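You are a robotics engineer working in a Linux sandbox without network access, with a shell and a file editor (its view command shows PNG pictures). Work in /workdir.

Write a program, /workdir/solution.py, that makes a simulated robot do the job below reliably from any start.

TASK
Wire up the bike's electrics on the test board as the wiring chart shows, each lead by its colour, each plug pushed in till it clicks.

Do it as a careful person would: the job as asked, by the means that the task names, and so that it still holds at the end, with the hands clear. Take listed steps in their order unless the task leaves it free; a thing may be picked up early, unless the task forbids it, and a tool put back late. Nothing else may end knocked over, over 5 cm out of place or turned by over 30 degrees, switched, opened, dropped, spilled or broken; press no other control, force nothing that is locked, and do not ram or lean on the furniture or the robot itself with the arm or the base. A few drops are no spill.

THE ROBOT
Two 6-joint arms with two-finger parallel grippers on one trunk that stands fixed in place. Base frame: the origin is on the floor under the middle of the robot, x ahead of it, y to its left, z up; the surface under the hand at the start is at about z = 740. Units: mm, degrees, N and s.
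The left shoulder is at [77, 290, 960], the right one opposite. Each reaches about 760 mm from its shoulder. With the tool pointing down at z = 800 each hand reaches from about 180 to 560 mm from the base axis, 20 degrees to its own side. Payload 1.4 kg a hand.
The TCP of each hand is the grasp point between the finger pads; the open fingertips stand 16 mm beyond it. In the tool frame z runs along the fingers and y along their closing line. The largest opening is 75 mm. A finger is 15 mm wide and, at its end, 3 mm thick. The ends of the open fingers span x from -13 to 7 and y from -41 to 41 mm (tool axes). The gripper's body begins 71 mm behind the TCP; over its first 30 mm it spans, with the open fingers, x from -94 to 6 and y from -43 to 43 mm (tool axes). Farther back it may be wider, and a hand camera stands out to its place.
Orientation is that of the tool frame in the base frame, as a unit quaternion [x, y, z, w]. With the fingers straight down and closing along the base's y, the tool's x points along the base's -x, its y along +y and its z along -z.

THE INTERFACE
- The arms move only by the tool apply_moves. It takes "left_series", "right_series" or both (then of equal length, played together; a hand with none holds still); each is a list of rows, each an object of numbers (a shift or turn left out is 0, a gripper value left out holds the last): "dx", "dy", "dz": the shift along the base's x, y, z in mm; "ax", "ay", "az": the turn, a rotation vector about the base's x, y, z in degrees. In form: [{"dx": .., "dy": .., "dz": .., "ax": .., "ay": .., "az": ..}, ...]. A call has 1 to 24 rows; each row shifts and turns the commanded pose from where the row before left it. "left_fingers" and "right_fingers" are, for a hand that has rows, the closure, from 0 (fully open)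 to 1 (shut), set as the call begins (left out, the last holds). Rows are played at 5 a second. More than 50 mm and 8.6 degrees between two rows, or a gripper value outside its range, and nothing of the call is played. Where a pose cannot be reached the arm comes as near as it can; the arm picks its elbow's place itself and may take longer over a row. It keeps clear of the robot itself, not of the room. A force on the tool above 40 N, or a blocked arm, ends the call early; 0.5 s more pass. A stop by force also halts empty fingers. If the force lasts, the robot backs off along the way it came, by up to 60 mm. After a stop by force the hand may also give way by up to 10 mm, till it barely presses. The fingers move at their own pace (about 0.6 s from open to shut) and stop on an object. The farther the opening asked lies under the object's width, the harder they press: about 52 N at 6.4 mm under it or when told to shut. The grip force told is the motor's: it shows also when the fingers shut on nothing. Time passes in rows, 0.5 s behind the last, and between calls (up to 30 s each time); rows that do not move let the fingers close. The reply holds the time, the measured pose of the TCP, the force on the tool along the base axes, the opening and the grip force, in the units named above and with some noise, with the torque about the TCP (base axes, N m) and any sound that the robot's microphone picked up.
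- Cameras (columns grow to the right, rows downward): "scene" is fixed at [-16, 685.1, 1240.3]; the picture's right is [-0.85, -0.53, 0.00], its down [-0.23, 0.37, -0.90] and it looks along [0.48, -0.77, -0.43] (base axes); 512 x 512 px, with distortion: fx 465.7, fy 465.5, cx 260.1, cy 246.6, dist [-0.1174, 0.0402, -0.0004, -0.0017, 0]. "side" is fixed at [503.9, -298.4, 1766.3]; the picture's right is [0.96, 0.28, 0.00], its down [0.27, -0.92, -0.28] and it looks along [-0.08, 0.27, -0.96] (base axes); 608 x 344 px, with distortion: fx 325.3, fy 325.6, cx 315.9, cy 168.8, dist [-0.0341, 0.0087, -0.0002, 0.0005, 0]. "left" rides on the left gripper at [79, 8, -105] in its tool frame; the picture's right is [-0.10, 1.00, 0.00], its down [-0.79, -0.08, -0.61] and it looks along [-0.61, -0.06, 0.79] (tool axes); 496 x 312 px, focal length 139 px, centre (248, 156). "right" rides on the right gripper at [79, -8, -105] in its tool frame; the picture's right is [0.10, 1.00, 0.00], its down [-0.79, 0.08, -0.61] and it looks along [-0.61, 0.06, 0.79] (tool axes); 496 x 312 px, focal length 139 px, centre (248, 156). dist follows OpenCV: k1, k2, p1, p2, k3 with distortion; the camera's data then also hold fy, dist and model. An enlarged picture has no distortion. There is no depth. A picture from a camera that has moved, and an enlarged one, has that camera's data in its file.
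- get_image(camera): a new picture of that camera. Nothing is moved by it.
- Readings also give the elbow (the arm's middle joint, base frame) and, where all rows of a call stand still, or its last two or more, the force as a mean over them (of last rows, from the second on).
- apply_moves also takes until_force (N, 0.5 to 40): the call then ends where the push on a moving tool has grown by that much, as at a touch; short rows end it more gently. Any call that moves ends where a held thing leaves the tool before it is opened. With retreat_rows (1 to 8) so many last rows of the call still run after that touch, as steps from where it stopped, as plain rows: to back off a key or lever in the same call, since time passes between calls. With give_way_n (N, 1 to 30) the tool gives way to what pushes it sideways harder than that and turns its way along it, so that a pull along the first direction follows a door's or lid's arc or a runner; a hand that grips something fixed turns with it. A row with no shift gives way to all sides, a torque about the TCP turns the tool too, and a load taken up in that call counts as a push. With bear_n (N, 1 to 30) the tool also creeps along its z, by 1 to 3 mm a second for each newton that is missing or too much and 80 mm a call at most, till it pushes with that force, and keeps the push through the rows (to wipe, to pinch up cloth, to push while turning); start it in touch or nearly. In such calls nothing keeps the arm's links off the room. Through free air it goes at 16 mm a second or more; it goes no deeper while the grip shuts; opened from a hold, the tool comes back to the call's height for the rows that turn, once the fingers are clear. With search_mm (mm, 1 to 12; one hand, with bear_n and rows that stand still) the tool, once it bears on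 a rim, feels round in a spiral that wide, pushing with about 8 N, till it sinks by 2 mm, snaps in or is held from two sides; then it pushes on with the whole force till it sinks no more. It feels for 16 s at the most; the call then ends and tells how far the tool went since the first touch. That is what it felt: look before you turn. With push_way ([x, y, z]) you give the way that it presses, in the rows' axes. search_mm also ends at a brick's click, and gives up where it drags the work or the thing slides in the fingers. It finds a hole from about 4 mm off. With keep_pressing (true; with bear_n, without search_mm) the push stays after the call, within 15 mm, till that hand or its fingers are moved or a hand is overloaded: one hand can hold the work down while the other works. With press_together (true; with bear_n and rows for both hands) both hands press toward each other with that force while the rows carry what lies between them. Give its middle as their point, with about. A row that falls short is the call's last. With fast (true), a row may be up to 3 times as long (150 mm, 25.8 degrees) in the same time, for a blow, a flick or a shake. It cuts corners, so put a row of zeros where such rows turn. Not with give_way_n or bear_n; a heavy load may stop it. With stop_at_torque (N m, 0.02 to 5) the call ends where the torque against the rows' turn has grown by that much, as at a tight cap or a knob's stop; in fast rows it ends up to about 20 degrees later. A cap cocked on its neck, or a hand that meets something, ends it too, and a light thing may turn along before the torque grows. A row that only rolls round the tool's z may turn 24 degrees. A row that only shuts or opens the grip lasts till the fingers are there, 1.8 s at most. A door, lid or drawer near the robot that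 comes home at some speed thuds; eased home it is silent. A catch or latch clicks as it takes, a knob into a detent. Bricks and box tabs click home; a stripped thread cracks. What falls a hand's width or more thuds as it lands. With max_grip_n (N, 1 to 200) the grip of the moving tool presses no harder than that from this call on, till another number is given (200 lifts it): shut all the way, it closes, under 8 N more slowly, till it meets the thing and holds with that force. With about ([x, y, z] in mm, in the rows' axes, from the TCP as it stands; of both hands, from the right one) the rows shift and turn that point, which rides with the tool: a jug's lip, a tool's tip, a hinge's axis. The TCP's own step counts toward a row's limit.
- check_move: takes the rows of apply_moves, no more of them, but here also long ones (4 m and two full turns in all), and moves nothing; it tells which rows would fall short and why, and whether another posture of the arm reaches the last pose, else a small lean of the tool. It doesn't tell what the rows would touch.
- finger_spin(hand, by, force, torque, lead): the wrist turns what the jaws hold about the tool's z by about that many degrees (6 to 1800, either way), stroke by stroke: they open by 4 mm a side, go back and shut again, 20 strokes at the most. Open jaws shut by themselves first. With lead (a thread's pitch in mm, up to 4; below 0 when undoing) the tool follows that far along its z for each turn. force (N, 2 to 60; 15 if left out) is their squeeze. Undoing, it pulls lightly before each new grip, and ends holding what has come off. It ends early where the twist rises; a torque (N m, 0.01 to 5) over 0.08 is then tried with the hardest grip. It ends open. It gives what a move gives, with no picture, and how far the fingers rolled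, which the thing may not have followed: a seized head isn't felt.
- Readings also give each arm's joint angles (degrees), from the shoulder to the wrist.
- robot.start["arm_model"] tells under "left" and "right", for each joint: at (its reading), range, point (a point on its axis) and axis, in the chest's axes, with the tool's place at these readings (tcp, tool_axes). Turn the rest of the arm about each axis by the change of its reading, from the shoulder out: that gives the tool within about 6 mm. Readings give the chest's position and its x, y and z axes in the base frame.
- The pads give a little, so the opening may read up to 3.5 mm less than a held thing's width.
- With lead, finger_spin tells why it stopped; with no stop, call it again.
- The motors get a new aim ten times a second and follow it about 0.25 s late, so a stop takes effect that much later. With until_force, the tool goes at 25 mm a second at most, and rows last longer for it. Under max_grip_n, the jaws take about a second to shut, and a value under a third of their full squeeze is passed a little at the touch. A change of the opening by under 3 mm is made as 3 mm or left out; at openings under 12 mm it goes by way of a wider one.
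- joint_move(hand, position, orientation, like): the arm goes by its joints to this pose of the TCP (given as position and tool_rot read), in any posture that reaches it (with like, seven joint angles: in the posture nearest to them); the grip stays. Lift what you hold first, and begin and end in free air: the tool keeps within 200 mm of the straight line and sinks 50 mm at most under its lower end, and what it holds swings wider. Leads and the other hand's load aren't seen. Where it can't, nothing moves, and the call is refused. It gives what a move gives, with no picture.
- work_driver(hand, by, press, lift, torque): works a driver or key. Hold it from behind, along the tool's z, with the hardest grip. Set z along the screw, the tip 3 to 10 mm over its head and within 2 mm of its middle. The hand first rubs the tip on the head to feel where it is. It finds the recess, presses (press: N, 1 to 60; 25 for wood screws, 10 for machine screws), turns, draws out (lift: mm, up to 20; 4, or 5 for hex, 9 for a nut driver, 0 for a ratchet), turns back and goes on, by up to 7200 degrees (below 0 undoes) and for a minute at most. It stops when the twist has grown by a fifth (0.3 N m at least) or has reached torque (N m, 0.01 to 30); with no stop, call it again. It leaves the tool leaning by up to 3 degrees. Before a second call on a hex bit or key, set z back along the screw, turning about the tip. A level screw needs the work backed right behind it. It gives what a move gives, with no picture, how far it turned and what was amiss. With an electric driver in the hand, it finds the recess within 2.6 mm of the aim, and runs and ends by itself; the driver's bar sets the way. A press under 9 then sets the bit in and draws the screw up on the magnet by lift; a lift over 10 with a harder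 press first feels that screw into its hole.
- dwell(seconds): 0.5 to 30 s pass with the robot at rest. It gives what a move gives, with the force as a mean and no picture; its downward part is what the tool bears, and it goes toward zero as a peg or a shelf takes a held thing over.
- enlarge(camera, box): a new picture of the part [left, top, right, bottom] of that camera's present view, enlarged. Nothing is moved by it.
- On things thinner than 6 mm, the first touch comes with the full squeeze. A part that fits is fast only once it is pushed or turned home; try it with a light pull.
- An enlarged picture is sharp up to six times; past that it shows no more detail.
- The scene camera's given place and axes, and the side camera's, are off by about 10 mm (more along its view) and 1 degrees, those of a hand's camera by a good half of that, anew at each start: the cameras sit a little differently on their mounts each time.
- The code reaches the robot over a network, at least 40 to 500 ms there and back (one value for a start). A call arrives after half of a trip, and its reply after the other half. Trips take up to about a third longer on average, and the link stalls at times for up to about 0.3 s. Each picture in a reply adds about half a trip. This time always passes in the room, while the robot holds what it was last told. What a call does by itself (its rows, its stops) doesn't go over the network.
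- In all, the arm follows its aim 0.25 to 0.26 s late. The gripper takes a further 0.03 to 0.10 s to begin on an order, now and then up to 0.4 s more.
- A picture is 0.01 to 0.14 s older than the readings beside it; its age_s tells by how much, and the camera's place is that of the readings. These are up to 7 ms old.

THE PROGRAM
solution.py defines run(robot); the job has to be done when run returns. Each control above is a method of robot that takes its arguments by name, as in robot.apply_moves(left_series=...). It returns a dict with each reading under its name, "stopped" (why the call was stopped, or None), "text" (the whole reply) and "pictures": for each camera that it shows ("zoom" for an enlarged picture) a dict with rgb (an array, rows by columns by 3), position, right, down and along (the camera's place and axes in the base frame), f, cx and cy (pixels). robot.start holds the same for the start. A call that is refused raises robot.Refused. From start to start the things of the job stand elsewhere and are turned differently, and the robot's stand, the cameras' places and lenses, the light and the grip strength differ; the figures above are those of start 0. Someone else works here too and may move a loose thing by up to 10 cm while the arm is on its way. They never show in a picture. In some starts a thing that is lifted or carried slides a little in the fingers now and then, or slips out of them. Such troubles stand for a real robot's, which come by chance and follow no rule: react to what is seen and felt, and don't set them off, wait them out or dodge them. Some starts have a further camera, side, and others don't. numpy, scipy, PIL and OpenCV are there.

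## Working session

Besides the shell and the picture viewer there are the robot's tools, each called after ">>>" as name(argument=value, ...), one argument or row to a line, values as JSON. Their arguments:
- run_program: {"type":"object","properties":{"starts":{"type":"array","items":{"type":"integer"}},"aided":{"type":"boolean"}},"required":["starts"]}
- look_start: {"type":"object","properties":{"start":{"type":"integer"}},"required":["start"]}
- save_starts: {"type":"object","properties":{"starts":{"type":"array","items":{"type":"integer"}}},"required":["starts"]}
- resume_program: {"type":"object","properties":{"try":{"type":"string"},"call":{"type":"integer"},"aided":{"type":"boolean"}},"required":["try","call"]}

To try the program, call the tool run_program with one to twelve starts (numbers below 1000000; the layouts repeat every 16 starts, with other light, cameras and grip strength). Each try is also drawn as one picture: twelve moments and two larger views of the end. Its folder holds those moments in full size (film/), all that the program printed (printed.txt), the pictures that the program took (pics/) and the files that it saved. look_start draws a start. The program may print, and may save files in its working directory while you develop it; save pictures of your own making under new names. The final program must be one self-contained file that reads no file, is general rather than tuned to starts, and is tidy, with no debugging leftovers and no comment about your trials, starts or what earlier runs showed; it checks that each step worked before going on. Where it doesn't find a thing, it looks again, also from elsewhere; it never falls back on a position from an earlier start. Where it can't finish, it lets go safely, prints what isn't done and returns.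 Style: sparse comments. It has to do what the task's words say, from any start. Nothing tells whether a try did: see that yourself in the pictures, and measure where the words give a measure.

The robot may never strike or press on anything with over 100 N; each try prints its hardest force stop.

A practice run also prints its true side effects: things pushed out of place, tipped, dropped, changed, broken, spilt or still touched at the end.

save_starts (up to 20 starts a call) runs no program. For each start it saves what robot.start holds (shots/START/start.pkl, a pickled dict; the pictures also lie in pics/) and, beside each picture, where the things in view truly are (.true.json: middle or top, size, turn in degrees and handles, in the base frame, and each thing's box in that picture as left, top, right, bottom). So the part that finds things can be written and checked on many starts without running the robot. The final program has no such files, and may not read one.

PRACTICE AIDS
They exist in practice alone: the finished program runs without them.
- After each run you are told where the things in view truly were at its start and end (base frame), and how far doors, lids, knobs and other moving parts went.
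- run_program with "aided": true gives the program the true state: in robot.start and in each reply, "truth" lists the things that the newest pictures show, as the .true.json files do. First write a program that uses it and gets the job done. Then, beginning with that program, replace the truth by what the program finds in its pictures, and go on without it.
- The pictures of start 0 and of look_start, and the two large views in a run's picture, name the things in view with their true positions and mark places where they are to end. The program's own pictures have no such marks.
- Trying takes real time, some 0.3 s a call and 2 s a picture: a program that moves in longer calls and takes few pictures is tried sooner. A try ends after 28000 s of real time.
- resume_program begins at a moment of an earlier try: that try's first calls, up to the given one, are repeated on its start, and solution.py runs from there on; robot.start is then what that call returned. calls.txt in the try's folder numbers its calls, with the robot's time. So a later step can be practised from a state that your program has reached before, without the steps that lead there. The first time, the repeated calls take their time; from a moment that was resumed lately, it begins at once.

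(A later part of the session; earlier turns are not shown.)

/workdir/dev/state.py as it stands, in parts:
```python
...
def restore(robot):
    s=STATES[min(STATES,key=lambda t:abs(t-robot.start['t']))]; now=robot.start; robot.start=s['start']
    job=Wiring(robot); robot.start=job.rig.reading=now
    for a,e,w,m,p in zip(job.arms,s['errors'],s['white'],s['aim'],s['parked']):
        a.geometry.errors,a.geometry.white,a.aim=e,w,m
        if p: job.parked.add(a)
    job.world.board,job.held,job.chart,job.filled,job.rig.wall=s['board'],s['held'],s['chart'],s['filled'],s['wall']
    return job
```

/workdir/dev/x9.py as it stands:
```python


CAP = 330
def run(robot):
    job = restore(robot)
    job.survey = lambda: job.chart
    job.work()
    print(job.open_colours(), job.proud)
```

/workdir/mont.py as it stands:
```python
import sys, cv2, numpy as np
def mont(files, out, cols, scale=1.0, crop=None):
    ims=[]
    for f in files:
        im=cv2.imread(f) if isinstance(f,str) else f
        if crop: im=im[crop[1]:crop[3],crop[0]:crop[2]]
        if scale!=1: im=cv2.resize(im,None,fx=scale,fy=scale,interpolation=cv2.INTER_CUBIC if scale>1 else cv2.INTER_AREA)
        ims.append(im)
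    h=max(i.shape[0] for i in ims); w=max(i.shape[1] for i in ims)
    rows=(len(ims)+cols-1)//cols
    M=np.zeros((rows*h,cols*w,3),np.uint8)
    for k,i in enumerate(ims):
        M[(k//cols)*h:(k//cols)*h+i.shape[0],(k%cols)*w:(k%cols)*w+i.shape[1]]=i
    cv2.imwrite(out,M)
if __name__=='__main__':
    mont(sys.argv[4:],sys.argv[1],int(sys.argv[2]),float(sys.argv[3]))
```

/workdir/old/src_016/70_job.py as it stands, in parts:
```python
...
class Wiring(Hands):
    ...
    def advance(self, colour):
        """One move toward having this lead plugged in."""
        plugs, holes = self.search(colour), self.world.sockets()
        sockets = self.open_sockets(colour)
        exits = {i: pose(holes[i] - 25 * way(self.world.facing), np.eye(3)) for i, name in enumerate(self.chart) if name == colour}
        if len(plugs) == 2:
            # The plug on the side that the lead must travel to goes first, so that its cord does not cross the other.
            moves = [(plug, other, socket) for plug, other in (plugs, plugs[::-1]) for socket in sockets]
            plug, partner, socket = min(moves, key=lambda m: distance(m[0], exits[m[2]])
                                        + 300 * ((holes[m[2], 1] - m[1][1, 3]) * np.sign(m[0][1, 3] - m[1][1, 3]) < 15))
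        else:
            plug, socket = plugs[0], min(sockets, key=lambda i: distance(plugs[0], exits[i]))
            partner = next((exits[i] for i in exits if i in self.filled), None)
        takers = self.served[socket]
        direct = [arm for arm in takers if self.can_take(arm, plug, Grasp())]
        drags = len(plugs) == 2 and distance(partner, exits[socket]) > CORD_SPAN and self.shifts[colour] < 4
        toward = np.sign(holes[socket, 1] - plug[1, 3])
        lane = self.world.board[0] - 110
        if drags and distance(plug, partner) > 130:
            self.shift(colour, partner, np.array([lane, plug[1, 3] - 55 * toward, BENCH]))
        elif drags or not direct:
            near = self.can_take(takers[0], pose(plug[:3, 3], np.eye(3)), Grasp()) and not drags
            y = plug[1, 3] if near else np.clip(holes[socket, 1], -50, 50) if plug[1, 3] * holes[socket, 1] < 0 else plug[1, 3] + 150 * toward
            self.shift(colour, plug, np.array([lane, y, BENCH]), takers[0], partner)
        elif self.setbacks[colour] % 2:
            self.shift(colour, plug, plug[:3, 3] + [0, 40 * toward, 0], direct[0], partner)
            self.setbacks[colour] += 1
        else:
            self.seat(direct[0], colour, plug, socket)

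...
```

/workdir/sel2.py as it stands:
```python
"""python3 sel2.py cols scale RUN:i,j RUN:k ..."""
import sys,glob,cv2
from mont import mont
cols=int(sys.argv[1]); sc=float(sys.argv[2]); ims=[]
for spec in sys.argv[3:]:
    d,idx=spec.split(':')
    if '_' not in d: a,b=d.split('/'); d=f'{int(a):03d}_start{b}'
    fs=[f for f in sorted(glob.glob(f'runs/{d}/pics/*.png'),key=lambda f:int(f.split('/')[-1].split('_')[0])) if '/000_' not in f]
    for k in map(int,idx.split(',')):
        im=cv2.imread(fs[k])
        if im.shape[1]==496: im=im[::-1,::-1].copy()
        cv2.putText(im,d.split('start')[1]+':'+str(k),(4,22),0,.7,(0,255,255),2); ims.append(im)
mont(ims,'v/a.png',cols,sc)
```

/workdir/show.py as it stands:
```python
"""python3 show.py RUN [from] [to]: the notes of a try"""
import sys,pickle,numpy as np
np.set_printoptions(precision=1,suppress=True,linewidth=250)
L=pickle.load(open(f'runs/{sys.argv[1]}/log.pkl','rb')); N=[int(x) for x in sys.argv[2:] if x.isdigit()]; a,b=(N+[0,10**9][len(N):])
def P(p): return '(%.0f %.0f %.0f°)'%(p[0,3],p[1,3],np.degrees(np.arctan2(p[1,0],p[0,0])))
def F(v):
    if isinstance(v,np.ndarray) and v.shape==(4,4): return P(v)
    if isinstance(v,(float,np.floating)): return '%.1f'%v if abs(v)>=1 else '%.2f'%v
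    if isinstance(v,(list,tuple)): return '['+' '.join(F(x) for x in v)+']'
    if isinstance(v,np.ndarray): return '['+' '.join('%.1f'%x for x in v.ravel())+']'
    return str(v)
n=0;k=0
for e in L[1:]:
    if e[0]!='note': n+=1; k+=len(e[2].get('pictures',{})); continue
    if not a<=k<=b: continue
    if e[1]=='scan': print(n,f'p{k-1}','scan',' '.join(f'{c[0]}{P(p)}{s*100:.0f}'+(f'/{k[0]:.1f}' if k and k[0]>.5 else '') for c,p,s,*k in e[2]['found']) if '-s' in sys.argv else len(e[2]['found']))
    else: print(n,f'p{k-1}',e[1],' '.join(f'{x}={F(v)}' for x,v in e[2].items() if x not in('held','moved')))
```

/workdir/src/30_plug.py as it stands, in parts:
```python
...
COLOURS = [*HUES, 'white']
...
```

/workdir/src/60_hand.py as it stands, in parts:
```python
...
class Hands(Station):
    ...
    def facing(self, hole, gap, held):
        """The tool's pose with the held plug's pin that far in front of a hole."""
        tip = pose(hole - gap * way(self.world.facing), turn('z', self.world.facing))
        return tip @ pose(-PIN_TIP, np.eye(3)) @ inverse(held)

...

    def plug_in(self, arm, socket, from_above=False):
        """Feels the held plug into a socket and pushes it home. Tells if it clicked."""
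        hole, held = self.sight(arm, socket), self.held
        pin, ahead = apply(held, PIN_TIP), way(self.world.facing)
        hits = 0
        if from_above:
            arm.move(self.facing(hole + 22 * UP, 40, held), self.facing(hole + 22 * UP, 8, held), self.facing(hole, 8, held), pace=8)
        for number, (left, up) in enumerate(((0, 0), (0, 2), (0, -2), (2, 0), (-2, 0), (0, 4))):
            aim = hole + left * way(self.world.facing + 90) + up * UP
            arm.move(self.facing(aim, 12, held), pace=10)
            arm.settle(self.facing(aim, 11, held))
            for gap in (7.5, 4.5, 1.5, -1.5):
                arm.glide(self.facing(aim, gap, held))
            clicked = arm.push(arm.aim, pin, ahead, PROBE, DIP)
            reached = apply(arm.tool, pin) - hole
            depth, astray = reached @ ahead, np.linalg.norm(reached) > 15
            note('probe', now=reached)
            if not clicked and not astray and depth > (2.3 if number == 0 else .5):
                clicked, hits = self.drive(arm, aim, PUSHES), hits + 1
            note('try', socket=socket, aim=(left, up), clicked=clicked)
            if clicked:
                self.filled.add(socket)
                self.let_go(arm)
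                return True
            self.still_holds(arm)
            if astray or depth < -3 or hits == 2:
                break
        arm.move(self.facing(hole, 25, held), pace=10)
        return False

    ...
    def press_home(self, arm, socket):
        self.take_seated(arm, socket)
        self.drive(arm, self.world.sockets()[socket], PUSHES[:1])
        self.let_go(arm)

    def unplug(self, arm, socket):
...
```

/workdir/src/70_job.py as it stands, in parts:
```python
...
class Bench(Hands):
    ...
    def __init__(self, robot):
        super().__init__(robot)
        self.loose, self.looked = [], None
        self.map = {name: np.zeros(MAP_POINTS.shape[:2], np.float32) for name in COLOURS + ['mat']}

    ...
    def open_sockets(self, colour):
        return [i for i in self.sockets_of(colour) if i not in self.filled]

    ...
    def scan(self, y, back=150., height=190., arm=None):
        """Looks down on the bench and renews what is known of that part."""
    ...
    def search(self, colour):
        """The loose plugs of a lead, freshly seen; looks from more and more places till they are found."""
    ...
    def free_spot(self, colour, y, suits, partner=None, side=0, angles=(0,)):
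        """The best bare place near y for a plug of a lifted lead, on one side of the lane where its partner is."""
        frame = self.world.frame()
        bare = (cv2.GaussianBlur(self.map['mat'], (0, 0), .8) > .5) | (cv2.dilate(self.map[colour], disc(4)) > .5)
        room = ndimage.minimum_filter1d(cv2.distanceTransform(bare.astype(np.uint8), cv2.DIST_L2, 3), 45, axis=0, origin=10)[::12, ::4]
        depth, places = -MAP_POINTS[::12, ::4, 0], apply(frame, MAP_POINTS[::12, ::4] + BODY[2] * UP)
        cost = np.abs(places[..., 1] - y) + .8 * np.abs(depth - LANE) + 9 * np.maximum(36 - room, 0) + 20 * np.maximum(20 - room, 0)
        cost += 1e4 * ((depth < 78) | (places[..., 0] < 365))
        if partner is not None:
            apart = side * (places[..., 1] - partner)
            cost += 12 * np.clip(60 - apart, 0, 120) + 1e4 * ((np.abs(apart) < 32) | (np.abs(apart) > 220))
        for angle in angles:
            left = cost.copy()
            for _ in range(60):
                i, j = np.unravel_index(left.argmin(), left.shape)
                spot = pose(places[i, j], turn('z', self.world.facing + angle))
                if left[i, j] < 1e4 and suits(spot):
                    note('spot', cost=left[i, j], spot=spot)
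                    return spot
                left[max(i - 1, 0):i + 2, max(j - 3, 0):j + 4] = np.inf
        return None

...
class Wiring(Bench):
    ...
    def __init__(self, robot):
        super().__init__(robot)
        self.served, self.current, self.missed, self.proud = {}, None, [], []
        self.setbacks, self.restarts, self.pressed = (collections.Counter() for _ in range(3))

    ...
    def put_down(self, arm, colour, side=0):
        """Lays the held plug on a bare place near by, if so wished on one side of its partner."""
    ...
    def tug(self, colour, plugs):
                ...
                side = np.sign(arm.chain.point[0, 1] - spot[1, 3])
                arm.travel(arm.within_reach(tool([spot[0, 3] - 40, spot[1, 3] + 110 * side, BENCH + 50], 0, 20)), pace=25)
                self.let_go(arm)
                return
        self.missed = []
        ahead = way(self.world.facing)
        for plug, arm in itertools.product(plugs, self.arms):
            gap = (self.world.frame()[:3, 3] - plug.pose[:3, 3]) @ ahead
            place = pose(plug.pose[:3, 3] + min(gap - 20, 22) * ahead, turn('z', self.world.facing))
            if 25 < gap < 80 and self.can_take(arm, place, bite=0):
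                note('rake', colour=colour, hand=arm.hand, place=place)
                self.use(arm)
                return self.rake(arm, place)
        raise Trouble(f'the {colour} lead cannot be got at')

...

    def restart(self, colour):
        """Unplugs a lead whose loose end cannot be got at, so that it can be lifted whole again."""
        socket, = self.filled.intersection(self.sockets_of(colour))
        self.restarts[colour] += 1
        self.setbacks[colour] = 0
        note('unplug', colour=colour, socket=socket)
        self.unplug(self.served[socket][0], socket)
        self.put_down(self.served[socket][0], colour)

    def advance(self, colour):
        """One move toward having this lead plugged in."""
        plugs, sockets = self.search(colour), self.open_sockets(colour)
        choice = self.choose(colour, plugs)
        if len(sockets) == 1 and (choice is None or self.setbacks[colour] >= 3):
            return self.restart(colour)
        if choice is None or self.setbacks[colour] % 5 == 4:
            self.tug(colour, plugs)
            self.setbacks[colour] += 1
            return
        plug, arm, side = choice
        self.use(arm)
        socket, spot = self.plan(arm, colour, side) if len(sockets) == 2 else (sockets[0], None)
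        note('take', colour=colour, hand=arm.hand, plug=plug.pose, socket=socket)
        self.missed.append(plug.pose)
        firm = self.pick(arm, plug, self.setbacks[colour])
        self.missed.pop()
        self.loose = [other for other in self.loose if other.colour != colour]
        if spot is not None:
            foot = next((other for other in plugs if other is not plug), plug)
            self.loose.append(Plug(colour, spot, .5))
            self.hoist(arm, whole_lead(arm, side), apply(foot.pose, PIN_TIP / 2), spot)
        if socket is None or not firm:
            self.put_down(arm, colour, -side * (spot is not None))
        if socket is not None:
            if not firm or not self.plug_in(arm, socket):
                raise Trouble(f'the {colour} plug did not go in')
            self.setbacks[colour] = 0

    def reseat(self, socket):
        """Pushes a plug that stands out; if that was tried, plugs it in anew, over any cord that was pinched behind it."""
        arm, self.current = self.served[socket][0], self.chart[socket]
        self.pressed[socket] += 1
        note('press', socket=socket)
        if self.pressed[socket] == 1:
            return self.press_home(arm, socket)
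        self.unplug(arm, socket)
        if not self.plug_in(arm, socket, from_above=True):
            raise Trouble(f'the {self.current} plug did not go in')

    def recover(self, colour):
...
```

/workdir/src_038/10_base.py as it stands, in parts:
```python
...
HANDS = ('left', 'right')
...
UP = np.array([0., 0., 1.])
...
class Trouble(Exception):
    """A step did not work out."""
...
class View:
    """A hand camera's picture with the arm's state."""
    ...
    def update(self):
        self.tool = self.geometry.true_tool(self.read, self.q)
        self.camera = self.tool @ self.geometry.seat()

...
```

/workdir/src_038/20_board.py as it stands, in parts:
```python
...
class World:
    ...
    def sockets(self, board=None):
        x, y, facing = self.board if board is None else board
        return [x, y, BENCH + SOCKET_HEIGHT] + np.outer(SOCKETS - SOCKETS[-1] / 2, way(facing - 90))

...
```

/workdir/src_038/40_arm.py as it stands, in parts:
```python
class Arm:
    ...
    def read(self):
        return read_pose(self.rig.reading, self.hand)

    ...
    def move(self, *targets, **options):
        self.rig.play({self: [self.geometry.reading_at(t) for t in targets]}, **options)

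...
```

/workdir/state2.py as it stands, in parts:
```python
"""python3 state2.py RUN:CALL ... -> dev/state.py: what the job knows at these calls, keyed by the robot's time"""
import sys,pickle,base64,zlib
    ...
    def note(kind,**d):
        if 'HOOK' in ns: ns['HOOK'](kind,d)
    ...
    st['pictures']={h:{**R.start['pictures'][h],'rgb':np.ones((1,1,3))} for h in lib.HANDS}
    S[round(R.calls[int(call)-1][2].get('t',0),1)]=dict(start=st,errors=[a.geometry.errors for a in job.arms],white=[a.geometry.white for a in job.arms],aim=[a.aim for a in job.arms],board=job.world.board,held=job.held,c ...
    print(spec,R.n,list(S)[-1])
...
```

>>> resume_program(
  try="038_start59",
  call=489,
  aided=true,
)

```text
start 59: the program ran to its end; ended at 1260 s after 330 calls; force stops 0; side effects: none; picture: runs/040_start59/film.png
truly, at the start (base frame, mm): white lead middle [385.0, 16.0, 742.0]; white plug middle [498.0, 23.0, 746.0], turned -98.0 degrees; white plug middle [491.0, -24.0, 746.0], turned -99.0 degrees; purple lead middle [263.0, -410.0, 742.0]; purple plug middle [339.0, -324.0, 746.0], turned -53.0 degrees; purple plug middle [364.0, -363.0, 746.0], turned -54.0 degrees; orange lead middle [385.0, 295.0, 742.0]; orange plug middle [500.0, 282.0, 746.0], turned -115.0 degrees; orange plug middle [479.0, 238.0, 746.0], turned -115.0 degrees; red lead middle [383.0, -229.0, 742.0]; red plug middle [494.0, -205.0, 746.0], turned -90.0 degrees; red plug middle [494.0, -253.0, 746.0], turned -90.0 degrees; yellow lead middle [393.0, 124.0, 742.0]; yellow plug middle [503.0, 148.0, 746.0], turned -90.0 degrees; yellow plug middle [504.0, 100.0, 746.0], turned -90.0 degrees; blue lead middle [338.0, -464.0, 744.0]
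truly, at the end (base frame, mm): white lead middle [439.0, 106.0, 758.0]; white plug middle [529.0, 228.0, 778.0], turned -90.0 degrees; white plug middle [529.0, -16.0, 777.0], turned -90.0 degrees; purple lead middle [421.0, 99.0, 758.0]; purple plug middle [529.0, 138.0, 778.0], turned -90.0 degrees; purple plug middle [529.0, 70.0, 778.0], turned -90.0 degrees; orange lead middle [425.0, -51.0, 759.0]; orange plug middle [529.0, 27.0, 778.0], turned -90.0 degrees; orange plug middle [529.0, -120.0, 777.0], turned -90.0 degrees; red lead middle [425.0, -153.0, 758.0]; red plug middle [529.0, -77.0, 778.0], turned -90.0 degrees; red plug middle [529.0, -228.0, 778.0], turned -90.0 degrees; yellow lead middle [535.0, 19.0, 758.0]; yellow plug middle [523.0, 132.0, 746.0], turned -55.0 degrees; yellow plug middle [510.0, 119.0, 746.0], turned 77.0 degrees; blue lead middle [425.0, -366.0, 768.0]
capped
```

```bash
cd /workdir && python3 brief.py 039 | cut -c1-1500; python3 show.py 039_start56 | grep -vE "depth|scan" | head -40 | cut -c1-170; python3 show.py 040_start59 -s | head -12 | cut -c1-200
```

```text
56 n=330 t=1358 cpu=10 | 31p21 PRESS1 | 65p41 PRESS1 POP x0(2) x1(2) x1(2) [105 purple plug did not go in] put | 112p44 pL1 x0(-4) [133 purple plug did not go in] put | 140p48 pL1 x0(-5) [161 purple plug did not go in] put | 168p52 UNPLUG2 [175 fingers did not close on plug alone] | 179p54 pL1 x0(-5) [200 purple plug did not go in] put | 207p58 pL1 x0(-6) [227 purple plug did not go in] put | 234p62 UNPLUG2 POP [241 fingers did not close on plug alone] | 269p82 pL1 x0(-2) x0(-2) x0(-2) x0(-2) x0(-2)

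31 p21 press socket=1
35 p22 seated socket=1 share=1.0 off=[-2.3 -1.3 -0.0 -0.9 -0.1 0.5]
38 p22 shut opening=11.6
39 p22 push now=[7.8 -2.0 0.9] clicked=False stopped=None
65 p41 press socket=1
69 p42 seated socket=1 share=1.0 off=[-2.1 -0.1 0.0 -0.8 -0.1 0.1]
73 p42 shut opening=12.0
74 p42 pulled now=[-24.9 0.6 -1.0] heard=pop opening=12.0
78 p43 sight socket=1 holes=[] shift=[0.0 0.0 0.0]
86 p43 probe now=[1.7 0.4 -0.9]
86 p43 try socket=1 aim=[0 0] clicked=False
94 p43 probe now=[2.1 0.3 1.6]
95 p43 push now=[-0.2 -1.9 0.4] clicked=False stopped=None
95 p43 try socket=1 aim=[0 2] clicked=False
103 p43 probe now=[2.1 0.5 -1.9]
104 p43 push now=[-0.1 -0.0 2.3] clicked=False stopped=None
104 p43 try socket=1 aim=[0 -2] clicked=False
105 p43 trouble colour=purple text=the purple plug did not go in
105 p43 spot cost=4.0 spot=(397 296 -0°)
105 p43 put colour=purple spot=(397 296 -0°)
112 p44 take colour=purple hand=left plug=(400 293 21°) socket=1
114 p45 close colour=purple plug=(396 296 21°) share=0.90 crowding=0.07
118 p46 touch colour=purple toe=-2.0 pitch=0.73 rise=2.2 share=1.0 off=[-0.4 1.0 1.9] plug=(396 298 21°)
119 p46 shut opening=12.0
124 p47 sight socket=1 holes=[] shift=[0.0 0.0 0.0]
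132 p47 probe now=[-3.7 1.9 -4.1]
132 p47 try socket=1 aim=[0 0] clicked=False
133 p47 trouble colour=purple text=the purple plug did not go in
133 p47 spot cost=18.2 spot=(373 297 -0°)
133 p47 put colour=purple spot=(373 297 -0°)
140 p48 take colour=purple hand=left plug=(383 296 29°) socket=1
142 p49 close colour=purple plug=(379 297 30°) share=0.93 crowding=0.10
146 p50 touch colour=purple toe=-2.1 pitch=0.73 rise=2.2 share=1.0 off=[1.3 0.8 2.0] plug=(379 297 29°)
147 p50 shut opening=11.8
152 p51 sight socket=1 holes=[] shift=[0.0 0.0 0.0]
160 p51 probe now=[-5.2 1.1 -6.7]
160 p51 try socket=1 aim=[0 0] clicked=False
161 p51 trouble colour=purple text=the purple plug did not go in
161 p51 spot cost=47.0 spot=(372 273 -0°)
161 p51 put colour=purple spot=(372 273 -0°)
3 p0 scan 
5 p1 scan y(506 126 -140°)56/2.4
7 p2 scan y(504 109 109°)46
10 p3 scan y(504 110 105°)54
12 p4 scan 
14 p5 scan y(504 111 107°)57
14 p5 trouble colour=yellow text=the yellow lead cannot be got at
16 p6 scan y(505 112 106°)56
18 p7 scan y(505 111 108°)45
20 p8 scan y(505 111 107°)56
20 p8 trouble colour=yellow text=the yellow lead cannot be got at
22 p9 scan y(505 112 106°)55
```

```bash
cd /workdir && python3 sel2.py 3 1 39/56:42,43,44,47,51,53
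```

```text
(no output)
```

View /workdir/v/a.png

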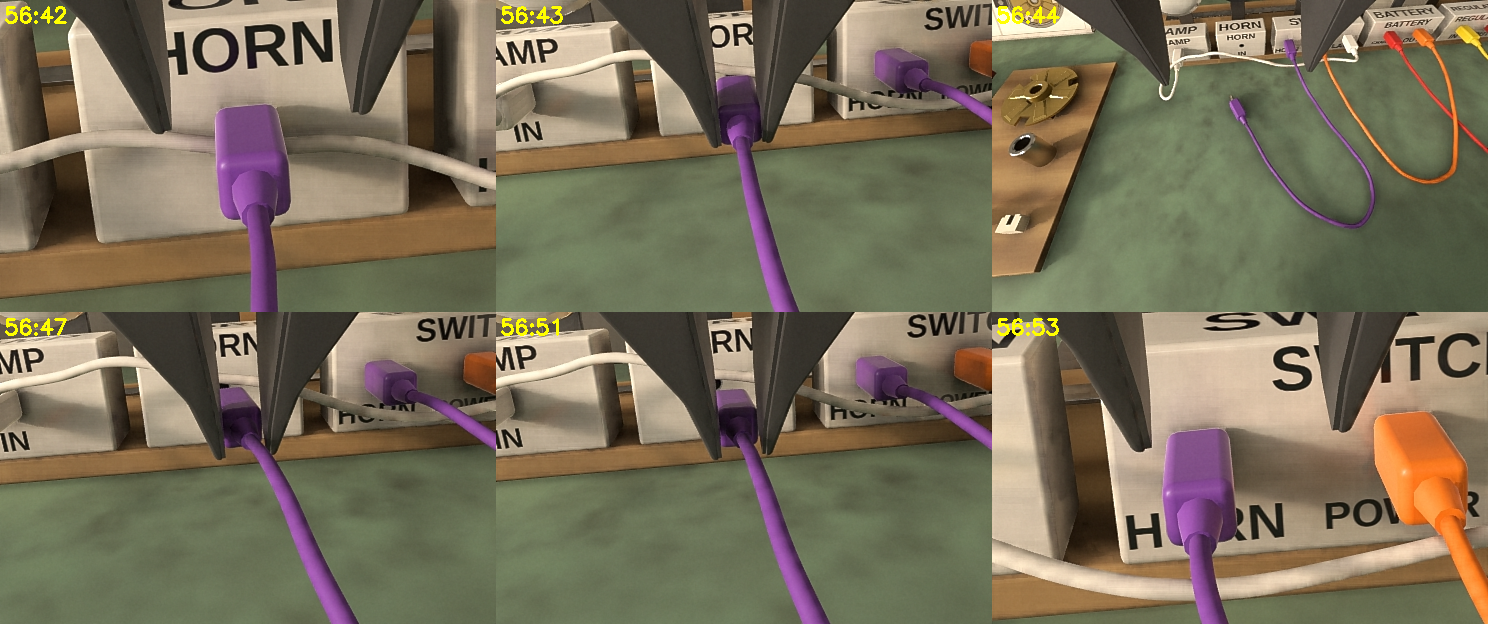

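```bash
cd /workdir && python3 - <<'EOF'
def sub(f,a,b,n=1):
    s=open(f).read(); assert s.count(a)>=1,(f,a); assert n==0 or s.count(a)==n,(f,a,s.count(a)); open(f,'w').write(s.replace(a,b))
P,H,J='src/30_plug.py','src/60_hand.py','src/70_job.py'
sub(H,", from_above=False","")
sub(H,'''        if from_above:
            arm.move(self.facing(hole + 22 * UP, 40, held), self.facing(hole + 22 * UP, 8, held), self.facing(hole, 8, held), pace=8)
''','')
sub(J,"min(gap - 20, 22)","min(gap - 24, 22)")
sub(J,"25 < gap < 80","15 < gap < 80")
sub(J,'''    def restart(self, colour):''','''    def take_out(self, socket):
        note('unplug', colour=self.chart[socket], socket=socket)
        self.unplug(self.served[socket][0], socket)
        self.put_down(self.served[socket][0], self.chart[socket])

    def make_way(self, socket):
        """Takes out one end of each lead that runs across the front of a socket; it goes back in afterward."""
        for first, second in map(self.sockets_of, COLOURS):
            if first < socket < second and self.filled >= {first, second}:
                self.scan(self.world.sockets()[first, 1])
                self.take_out(first)

    def restart(self, colour):''')
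sub(J,'''        note('unplug', colour=colour, socket=socket)
        self.unplug(self.served[socket][0], socket)
        self.put_down(self.served[socket][0], colour)
''','''        self.take_out(socket)
''')
sub(J,'''        """Pushes a plug that stands out; if that was tried, plugs it in anew, over any cord that was pinched behind it."""
        arm, self.current = self.served[socket][0], self.chart[socket]
        self.pressed[socket] += 1
        note('press', socket=socket)
        if self.pressed[socket] == 1:
            return self.press_home(arm, socket)
        self.unplug(arm, socket)
        if not self.plug_in(arm, socket, from_above=True):
            raise Trouble(f'the {self.current} plug did not go in')
''','''        """Pushes a plug that stands out; if that was tried, a cord may be pinched behind it."""
        self.current = self.chart[socket]
        self.pressed[socket] += 1
        note('press', socket=socket)
        if self.pressed[socket] == 2:
            self.scan(self.world.sockets()[socket, 1])
            self.take_out(socket)
            self.make_way(socket)
        else:
            self.press_home(self.served[socket][0], socket)
''')
sub(J,'''            if not firm or not self.plug_in(arm, socket):
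                raise Trouble(f'the {colour} plug did not go in')
''','''            if not firm or not self.plug_in(arm, socket):
                self.balks[socket] += firm
                raise Trouble(f'the {colour} plug did not go in')
''')
sub(J,'''        plugs, sockets = self.search(colour), self.open_sockets(colour)
''','''        sockets = self.open_sockets(colour)
        for socket in sockets:
            if self.balks[socket] >= 3:
                self.balks[socket] = self.setbacks[colour] = 0
                self.make_way(socket)
        plugs = self.search(colour)
''')
sub(J,"self.setbacks, self.restarts, self.pressed = (collections.Counter() for _ in range(3))","self.setbacks, self.restarts, self.pressed, self.balks = (collections.Counter() for _ in range(4))")
EOF
grep -n "def recover" -A16 src/70_job.py; ./mk.sh dev/state.py dev/x9.py
```

```text
320:    def recover(self, colour):
321-        """Lays down what is held and frees the hands."""
322-        for arm in self.arms:
323-            if arm not in self.parked:
324-                with contextlib.suppress(Trouble):
325-                    if self.held is not None and self.open_sockets(colour):
326-                        self.still_holds(arm)
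327-                        self.put_down(arm, colour)
328-                with contextlib.suppress(Trouble):
329-                    if arm.tool[2, 3] < BENCH + 65:
330-                        self.let_go(arm)
331-                    elif arm.opening < 20:
332-                        arm.grip(OPENING)
333-        self.held = None
334-
335-    def prepare(self):
336-        self.chart = self.survey()
```

>>> resume_program(
  try="038_start56",
  call=649,
  aided=true,
)

```text
start 56: the program ran to its end; ended at 1354 s after 330 calls; force stops 0; side effects: none; picture: runs/041_start56/film.png
truly, at the start (base frame, mm): white lead middle [309.0, 160.0, 742.0]; white plug middle [422.0, 151.0, 746.0], turned -107.0 degrees; white plug middle [409.0, 105.0, 746.0], turned -107.0 degrees; purple lead middle [296.0, -180.0, 744.0]; purple plug middle [403.0, -220.0, 746.0], turned -124.0 degrees; purple plug middle [374.0, -259.0, 746.0], turned -121.0 degrees; orange lead middle [283.0, 389.0, 742.0]; orange plug middle [395.0, 400.0, 746.0], turned -96.0 degrees; orange plug middle [390.0, 352.0, 746.0], turned -96.0 degrees; red lead middle [270.0, -152.0, 743.0]; red plug middle [361.0, -90.0, 746.0], turned -71.0 degrees; red plug middle [386.0, -137.0, 746.0], turned -75.0 degrees; yellow lead middle [299.0, 241.0, 742.0]; yellow plug middle [404.0, 283.0, 746.0], turned -81.0 degrees; yellow plug middle [412.0, 235.0, 746.0], turned -81.0 degrees; blue lead middle [305.0, -333.0, 742.0]
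truly, at the end (base frame, mm): white lead middle [434.0, 231.0, 753.0]; white plug middle [468.0, 118.0, 746.0], turned 57.0 degrees; white plug middle [410.0, 277.0, 749.0], turned -48.0 degrees; purple lead middle [344.0, 227.0, 744.0]; purple plug middle [469.0, 213.0, 749.0], turned 98.0 degrees; purple plug middle [427.0, 304.0, 746.0], turned 107.0 degrees; orange lead middle [375.0, 105.0, 758.0]; orange plug middle [479.0, 178.0, 777.0], turned -92.0 degrees; orange plug middle [479.0, 30.0, 779.0], turned -90.0 degrees; red lead middle [375.0, -3.0, 758.0]; red plug middle [479.0, 73.0, 778.0], turned -90.0 degrees; red plug middle [479.0, -78.0, 778.0], turned -90.0 degrees; yellow lead middle [375.0, -110.0, 757.0]; yellow plug middle [479.0, -35.0, 777.0], turned -90.0 degrees; yellow plug middle [479.0, -183.0, 778.0], turned -90.0 degrees; blue lead middle [375.0, -216.0, 758.0]
capped
```

>>> resume_program(
  try="038_start59",
  call=489,
  aided=true,
)

```text
start 59: the program ran to its end; ended at 1436 s after 330 calls; force stops 0; side effects: none; picture: runs/042_start59/film.png
truly, at the start (base frame, mm): white lead middle [385.0, 16.0, 742.0]; white plug middle [498.0, 23.0, 746.0], turned -98.0 degrees; white plug middle [491.0, -24.0, 746.0], turned -99.0 degrees; purple lead middle [263.0, -410.0, 742.0]; purple plug middle [339.0, -324.0, 746.0], turned -53.0 degrees; purple plug middle [364.0, -363.0, 746.0], turned -54.0 degrees; orange lead middle [385.0, 295.0, 742.0]; orange plug middle [500.0, 282.0, 746.0], turned -115.0 degrees; orange plug middle [479.0, 238.0, 746.0], turned -115.0 degrees; red lead middle [383.0, -229.0, 742.0]; red plug middle [494.0, -205.0, 746.0], turned -90.0 degrees; red plug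 middle [494.0, -253.0, 746.0], turned -90.0 degrees; yellow lead middle [393.0, 124.0, 742.0]; yellow plug middle [503.0, 148.0, 746.0], turned -90.0 degrees; yellow plug middle [504.0, 100.0, 746.0], turned -90.0 degrees; blue lead middle [338.0, -464.0, 744.0]
truly, at the end (base frame, mm): white lead middle [439.0, 107.0, 758.0]; white plug middle [529.0, 228.0, 778.0], turned -90.0 degrees; white plug middle [529.0, -16.0, 777.0], turned -90.0 degrees; purple lead middle [421.0, 103.0, 759.0]; purple plug middle [529.0, 138.0, 778.0], turned -90.0 degrees; purple plug middle [529.0, 70.0, 778.0], turned -90.0 degrees; orange lead middle [425.0, -52.0, 759.0]; orange plug middle [529.0, 27.0, 778.0], turned -90.0 degrees; orange plug middle [529.0, -120.0, 777.0], turned -90.0 degrees; red lead middle [425.0, -153.0, 757.0]; red plug middle [529.0, -77.0, 778.0], turned -90.0 degrees; red plug middle [529.0, -228.0, 778.0], turned -90.0 degrees; yellow lead middle [349.0, -241.0, 751.0]; yellow plug middle [442.0, -324.0, 754.0], turned 8.0 degrees; yellow plug middle [444.0, -158.0, 748.0], turned 71.0 degrees; blue lead middle [425.0, -364.0, 765.0]
capped
```

```bash
cd /workdir && python3 brief.py 041 | cut -c1-1800;  python3 brief.py 042 | cut -c1-1800; python3 show.py 042_start59 -s | head -24 | cut -c1-160
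```

```text
56 n=330 t=1354 cpu=16 | 31p21 PRESS1 | 66p41 PRESS1 | 69p42 UNPLUG1 POP put | 83p44 UNPLUG0 POP put | 97p46 pL1 x0(-3) [118 purple plug did not go in] put | 125p50 pL1 [140 left arm did not follow] put | 144p54 pL1 put [161 purple plug did not go in] | 165p58 UNPLUG2 POP [172 fingers did not close on plug alone] | 199p77 pL1 put [218 purple plug did not go in] | 222p81 pL1 put [240 purple plug did not go in] | 244p85 UNPLUG2 [250 fingers did not close on plug alone] | 254p87 pL1 put [272 purple plug did not go in] | 276p91 wL0 [278 something lies on or beside white plug] | 282p93 wL0 put [301 white plug did not go in] | 309p99 wL0 [311 no white plug there] | 321p104 UNPLUG4 [328 fingers did not close on plug alone] POP

59 n=330 t=0 cpu=18 | 41p11 yR7 put [63 yellow plug did not go in] | 67p15 yR10 x0(25) [88 yellow plug did not go in] put | 97p19 TUGy391.0 | 111p21 yR10 [116 fingers did not get down beside yellow] | 120p24 yR7 [127 fingers did not get down beside yellow] | 133p28 yR10 [138 fingers did not get down beside yellow] | 142p31 yR7 [149 fingers did not get down beside yellow] | 153p34 TUGy391.0 | 169p37 yR7 [174 fingers did not get down beside yellow] | 180p41 yR10 [187 fingers did not get down beside yellow] | 191p44 yR7 [197 fingers did not get down beside yellow] | 203p48 yR10 [210 fingers did not get down beside yellow] | 214p51 TUGy391.0 | 229p53 yR7 [236 fingers did not get down beside yellow] | 240p56 yR10 [242 no yellow plug there] | 246p58 yR10 [252 fingers did not get down beside yellow] | 256p61 yR7 [263 fingers did not get down beside yellow] | 267p64 TUGy379.0 THUD | 281p66 yR7 put [298 yellow plug did not go in] | 304p70 yR7 [310 fingers did not get down beside yellow] | 318p75 yR7 [324 fingers did not get down beside yellow] | 330p79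 TUGy391.0

3 p0 scan 
5 p1 scan y(510 129 35°)40/2.3
7 p2 scan y(504 110 109°)46
10 p3 scan y(503 110 106°)52
12 p4 scan 
14 p5 scan y(504 110 107°)56
14 p5 rake colour=yellow hand=left place=(512 110 -0°)
23 p6 scan y(500 112 103°)59
25 p7 scan y(500 111 104°)44
27 p8 scan y(500 110 103°)63
27 p8 rake colour=yellow hand=left place=(512 110 -0°)
36 p9 scan y(432 106 117°)92 y(518 118 97°)59
38 p10 scan y(432 105 117°)72 y(516 117 -112°)33/0.6
41 p11 scan 
41 p11 spot cost=16.2 spot=(441 -273 -0°)
41 p11 plan colour=yellow hand=right socket=7 spot=(441 -273 -0°) side=-1
41 p11 take colour=yellow hand=right plug=(432 105 117°) socket=7
43 p12 close colour=yellow plug=(429 106 118°) share=0.88 crowding=0.17
48 p13 touch colour=yellow toe=4.4 pitch=-21.4 rise=-0.86 share=0.59 off=[4.3 1.3 -4.4] plug=(427 111 118°)
53 p14 touch colour=yellow toe=0.78 pitch=-21.4 rise=3.5 share=0.50 off=[2.0 0.1 -0.0] plug=(427 111 118°)
54 p14 shut opening=12.0
56 p14 hoisted opening=12.0 hook=[427.7 115.4 1209.7] hand=right
57 p14 hanging opening=12.0 hook=[483.4 -284.3 1214.5] hand=right
58 p14 landed opening=12.0 spot=(441 -273 -0°) hand=right
```

```bash
cd /workdir && python3 sel2.py 4 .8 41/56:43,46,48,49,50,54,59,77 42/59:9,15,18,21,23,28,31,37
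```

```text
(no output)
```

View /workdir/v/a.png

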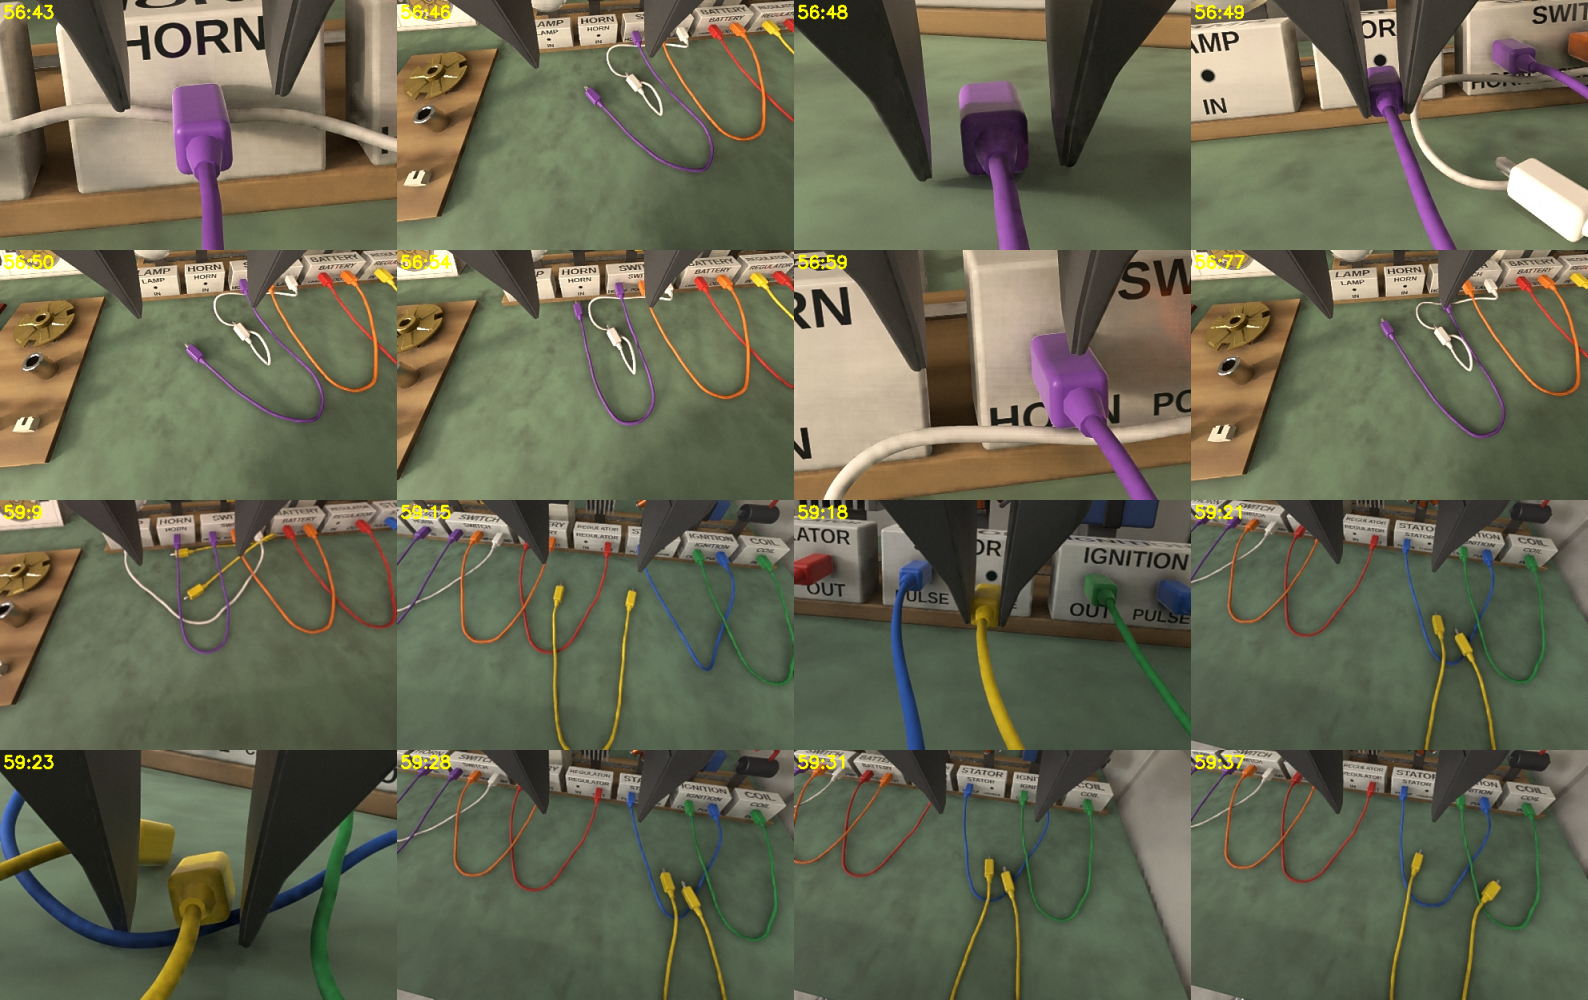

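```bash
cd /workdir && sed -n '/^class World/,$p' src/20_board.py | head -120
```

```text
class World:
    """The board's pose and both arms' errors, fitted to all sightings of sockets and fingertips."""

    def __init__(self, geometries):
        self.geometries, self.views, self.touches = geometries, [], []
        self.board = None

    @property
    def facing(self):
        return self.board[2]

    def sockets(self, board=None):
        x, y, facing = self.board if board is None else board
        return [x, y, BENCH + SOCKET_HEIGHT] + np.outer(SOCKETS - SOCKETS[-1] / 2, way(facing - 90))

    def frame(self):
        """Origin on the bench under the middle of the board's front; x into the board."""
        return pose([*self.board[:2], BENCH], turn('z', self.facing))

    def sight(self, view, tolerance=12., filled=()):
        """Notes the empty sockets that a picture shows, given the fit so far."""
        sockets = self.sockets()
        expected = view.project(sockets)
        visible = [i for i in np.nonzero(inside(expected, -30))[0] if i not in filled]
        if not visible:
            return
        scales = np.array([view.scale(sockets[i]) for i in visible])
        spots = find_holes(view, HOLE_RADIUS * np.geomspace(.8 * scales.min(), scales.max(), 3))
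        if not len(spots):
            return
        gaps = (spots[None] - expected[visible, None]) / scales[:, None, None]
        shifts = gaps[np.linalg.norm(gaps, axis=-1) < tolerance]
        if not len(shifts):
            return
        fits = [np.linalg.norm(gaps - shift, axis=-1) for shift in shifts]
        limit = 1.5 + .15 * tolerance
        miss = fits[int(np.argmax([np.maximum(limit - m.min(1), 0).sum() - .05 * np.linalg.norm(s) for m, s in zip(fits, shifts)]))]
        view.holes = {int(i): spots[m.argmin()] for i, m in zip(visible, miss) if m.min() < limit}
        self.views.append(view)

    def locate(self, view, socket):
        """Where a socket lies for the arm in the posture of this picture."""
        sockets, seen = self.sockets(), list(view.holes)
        if not seen:
            return sockets[socket]
        weight = 1 / (.3 + np.abs(SOCKETS[seen] - SOCKETS[socket])[:, None] / 100) / view.scale(sockets[socket])
        pixels = np.array(list(view.holes.values()))
        fit = least_squares(lambda shift: np.r_[((view.project(sockets[seen] + shift) - pixels) * weight).ravel(), shift], np.zeros(3))
        return sockets[socket] + fit.x

    def misses(self, geometry):
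        """The misses of one arm's sightings as a function of the board's pose and the arm's errors."""
        views = [v for v in self.views if v.geometry is geometry and v.holes]
        touches = [t for t in self.touches if t[0] is geometry]
        read = np.reshape([v.read for v in views] + [t[1] for t in touches], (-1, 4, 4))
        q = np.reshape([v.q for v in views] + [t[2] for t in touches], (-1, 6))
        rows = np.reshape([(n, i, *v.flat(p), v.f, len(v.holes)) for n, v in enumerate(views) for i, p in v.holes.items()], (-1, 6))
        tips = np.reshape([(*tip_point(s, v.opening), *v.flat(p)) for v in self.views
                           if v.geometry is geometry and v.tips is not None for s, p in zip((-1, 1), v.tips)], (-1, 5))
        owner = rows[:, 0].astype(int)

        def misses(x):
            seat, tools = geometry.seat(x[3:]), geometry.true_tool(read, q, x[3:])
            cameras = (tools @ seat)[owner]
            local = np.einsum('na,nab->nb', self.sockets(x[:3])[rows[:, 1].astype(int)] - cameras[:, :3, 3], cameras[:, :3, :3])
            miss = local[:, :2] / local[:, 2:] - rows[:, 2:4]
            # Play in the joints shifts all of a picture's spots together.
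            shared = np.stack([np.bincount(owner, m, len(read))[owner] for m in miss.T], 1) / rows[:, 5:]
            local = apply(inverse(seat), tips[:, :3])
            return np.r_[((miss - shared) / (.3 / rows[:, 4:5] + .0008)).ravel(), (shared / (.003 * np.sqrt(rows[:, 5:]))).ravel(),
                         ((local[:, :2] / local[:, 2:] - tips[:, 3:]) / .002).ravel(),
                         (tools[len(views):, 2] @ np.r_[TOE, 1] - BENCH) / .7]
        return misses

    def fit(self, loose=6., rounds=3):
        if self.board is None:
            seen = [(SOCKETS[i] - SOCKETS[-1] / 2, v.on_level(p, BENCH + SOCKET_HEIGHT)) for v in self.views for i, p in v.holes.items()]
            along, middle = np.polyfit([s for s, _ in seen], [p for _, p in seen], 1)
            self.board, loose, rounds = np.r_[middle[:2], heading(along) + 90], 100, 9
        size = len(Geometry.SPREAD)
        functions = [self.misses(g) for g in self.geometries]
        parts = [np.r_[:3, 3 + k * size:3 + (k + 1) * size] for k in range(2)]
        firmness = np.r_[0, 0, 0, np.tile(Geometry.SPREAD, 2) ** -2]
        x = np.r_[self.board, self.geometries[0].errors, self.geometries[1].errors]
        for softness in np.r_[np.geomspace(loose, 2, rounds), 2]:
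            normal, slope = np.diag(firmness + 1e-4), firmness * x
            for misses, part in zip(functions, parts):
                miss = misses(x[part])
                jac = np.array([misses(x[part] + .01 * e) - miss for e in np.eye(len(part))]) / .01
                weighted = jac / (1 + (miss / softness) ** 2)
                normal[np.ix_(part, part)] += weighted @ jac.T
                slope[part] += weighted @ miss
            x = x - np.linalg.solve(normal, slope)
        self.board = x[:3]
        for geometry, part in zip(self.geometries, parts):
            geometry.errors = x[part[3:]]
        for view in self.views:
            view.update()
```

```bash
cd /workdir && python3 - <<'EOF'
s=open('state2.py').read()
s=s.replace("name=spec)","name=spec,views=[(lib.HANDS.index(v.geometry.hand),{k:getattr(v,k) for k in('read','q','f','centre','holes','tips','opening')}) for v in job.world.views],touches=[(lib.HANDS.index(g.hand),r,q) for g,r,q in job.world.touches])")
s=s.replace("    return job\n","""    for h,d in s['views']:
        v=View.__new__(View); v.__dict__.update(d); v.geometry=job.arms[h].geometry; v.update(); job.world.views.append(v)
    job.world.touches+=[(job.arms[h].geometry,r,q) for h,r,q in s['touches']]
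    return job
""")
open('state2.py','w').write(s)
def sub(f,a,b,n=1):
    s=open(f).read(); assert s.count(a)>=1,(f,a); assert n==0 or s.count(a)==n,(f,a,s.count(a)); open(f,'w').write(s.replace(a,b))
J='src/70_job.py'
sub(J,'''        self.loose, self.looked = [], None
''','''        self.loose, self.missed, self.looked = [], [], None
''')
sub(J,"self.served, self.current, self.missed, self.proud = {}, None, [], []","self.served, self.current, self.proud = {}, None, []")
sub(J,'''        if partner is not None:
            apart =''','''        cost += sum(80 * np.exp(-(np.linalg.norm(places - old[:3, 3], axis=-1) / 60) ** 2) for old in self.missed)
        if partner is not None:
            apart =''')
EOF
grep -n "missed" src/70_job.py; python3 state2.py 038_start56:649 038_start59:489 && ./mk.sh dev/state.py dev/x9.py
```

```text
14:        self.loose, self.missed, self.looked = [], [], None
90:        cost += sum(80 * np.exp(-(np.linalg.norm(places - old[:3, 3], axis=-1) / 60) ** 2) for old in self.missed)
209:        return sum(distance(place, old) < 12 for old in self.missed) < allowed
223:                self.missed.append(cord)
231:        self.missed = []
293:        self.missed.append(plug.pose)
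295:        self.missed.pop()
038_start56:649 649 967.2
038_start59:489 489 854.7
```

```bash
cd /workdir && python3 - <<'EOF'
def sub(f,a,b,n=1):
    s=open(f).read(); assert s.count(a)>=1,(f,a); assert n==0 or s.count(a)==n,(f,a,s.count(a)); open(f,'w').write(s.replace(a,b))
J='src/70_job.py'
sub(J,'''plug did not go in')
            self.setbacks[colour] = 0
''','''plug did not go in')
            self.setbacks[colour], self.missed = 0, []
''')
EOF
./mk.sh dev/state.py dev/x9.py
```

```text
(no output)
```

>>> resume_program(
  try="038_start56",
  call=649,
  aided=true,
)

```text
start 56: the program ran to its end; ended at 1023 s after 64 calls; force stops 0; side effects: none; picture: runs/043_start56/film.png
truly, at the start (base frame, mm): white lead middle [309.0, 160.0, 742.0]; white plug middle [422.0, 151.0, 746.0], turned -107.0 degrees; white plug middle [409.0, 105.0, 746.0], turned -107.0 degrees; purple lead middle [296.0, -180.0, 744.0]; purple plug middle [403.0, -220.0, 746.0], turned -124.0 degrees; purple plug middle [374.0, -259.0, 746.0], turned -121.0 degrees; orange lead middle [283.0, 389.0, 742.0]; orange plug middle [395.0, 400.0, 746.0], turned -96.0 degrees; orange plug middle [390.0, 352.0, 746.0], turned -96.0 degrees; red lead middle [270.0, -152.0, 743.0]; red plug middle [361.0, -90.0, 746.0], turned -71.0 degrees; red plug middle [386.0, -137.0, 746.0], turned -75.0 degrees; yellow lead middle [299.0, 241.0, 742.0]; yellow plug middle [404.0, 283.0, 746.0], turned -81.0 degrees; yellow plug middle [412.0, 235.0, 746.0], turned -81.0 degrees; blue lead middle [305.0, -333.0, 742.0]
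truly, at the end (base frame, mm): white lead middle [464.0, 287.0, 774.0]; white plug middle [479.0, 135.0, 778.0], turned 88.0 degrees; white plug middle [479.0, 378.0, 777.0], turned -89.0 degrees; purple lead middle [371.0, 254.0, 764.0]; purple plug middle [479.0, 220.0, 778.0], turned 90.0 degrees; purple plug middle [477.0, 288.0, 779.0], turned 90.0 degrees; orange lead middle [375.0, 104.0, 759.0]; orange plug middle [479.0, 177.0, 778.0], turned -90.0 degrees; orange plug middle [479.0, 30.0, 779.0], turned -90.0 degrees; red lead middle [375.0, -3.0, 758.0]; red plug middle [479.0, 73.0, 778.0], turned -90.0 degrees; red plug middle [479.0, -78.0, 778.0], turned -90.0 degrees; yellow lead middle [375.0, -110.0, 757.0]; yellow plug middle [479.0, -35.0, 777.0], turned -90.0 degrees; yellow plug middle [479.0, -183.0, 778.0], turned -90.0 degrees; blue lead middle [375.0, -216.0, 758.0]
[] []
```

>>> resume_program(
  try="038_start59",
  call=489,
  aided=true,
)

```text
start 59: the program ran to its end; ended at 1036 s after 112 calls; force stops 0; side effects: none; picture: runs/044_start59/film.png
truly, at the start (base frame, mm): white lead middle [385.0, 16.0, 742.0]; white plug middle [498.0, 23.0, 746.0], turned -98.0 degrees; white plug middle [491.0, -24.0, 746.0], turned -99.0 degrees; purple lead middle [263.0, -410.0, 742.0]; purple plug middle [339.0, -324.0, 746.0], turned -53.0 degrees; purple plug middle [364.0, -363.0, 746.0], turned -54.0 degrees; orange lead middle [385.0, 295.0, 742.0]; orange plug middle [500.0, 282.0, 746.0], turned -115.0 degrees; orange plug middle [479.0, 238.0, 746.0], turned -115.0 degrees; red lead middle [383.0, -229.0, 742.0]; red plug middle [494.0, -205.0, 746.0], turned -90.0 degrees; red plug middle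 [494.0, -253.0, 746.0], turned -90.0 degrees; yellow lead middle [393.0, 124.0, 742.0]; yellow plug middle [503.0, 148.0, 746.0], turned -90.0 degrees; yellow plug middle [504.0, 100.0, 746.0], turned -90.0 degrees; blue lead middle [338.0, -464.0, 744.0]
truly, at the end (base frame, mm): white lead middle [439.0, 107.0, 758.0]; white plug middle [529.0, 228.0, 778.0], turned -90.0 degrees; white plug middle [529.0, -16.0, 777.0], turned -90.0 degrees; purple lead middle [421.0, 103.0, 759.0]; purple plug middle [529.0, 138.0, 778.0], turned -90.0 degrees; purple plug middle [529.0, 70.0, 778.0], turned -90.0 degrees; orange lead middle [425.0, -52.0, 759.0]; orange plug middle [529.0, 27.0, 778.0], turned -90.0 degrees; orange plug middle [529.0, -120.0, 777.0], turned -90.0 degrees; red lead middle [425.0, -153.0, 758.0]; red plug middle [529.0, -77.0, 778.0], turned -90.0 degrees; red plug middle [529.0, -228.0, 778.0], turned -90.0 degrees; yellow lead middle [425.0, -261.0, 764.0]; yellow plug middle [529.0, -333.0, 778.0], turned 90.0 degrees; yellow plug middle [529.0, -185.0, 777.0], turned -179.0 degrees; blue lead middle [426.0, -368.0, 765.0]
[] []
```

```bash
cd /workdir; python3 brief.py 043 | cut -c1-1800;  python3 brief.py 044 | cut -c1-1800
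```

```text
56 n=64 t=0 cpu=6 | 31p21 PRESS1

59 n=112 t=0 cpu=7 | 39p10 yR7 ok1 | 67p14 yR10 ok1
```

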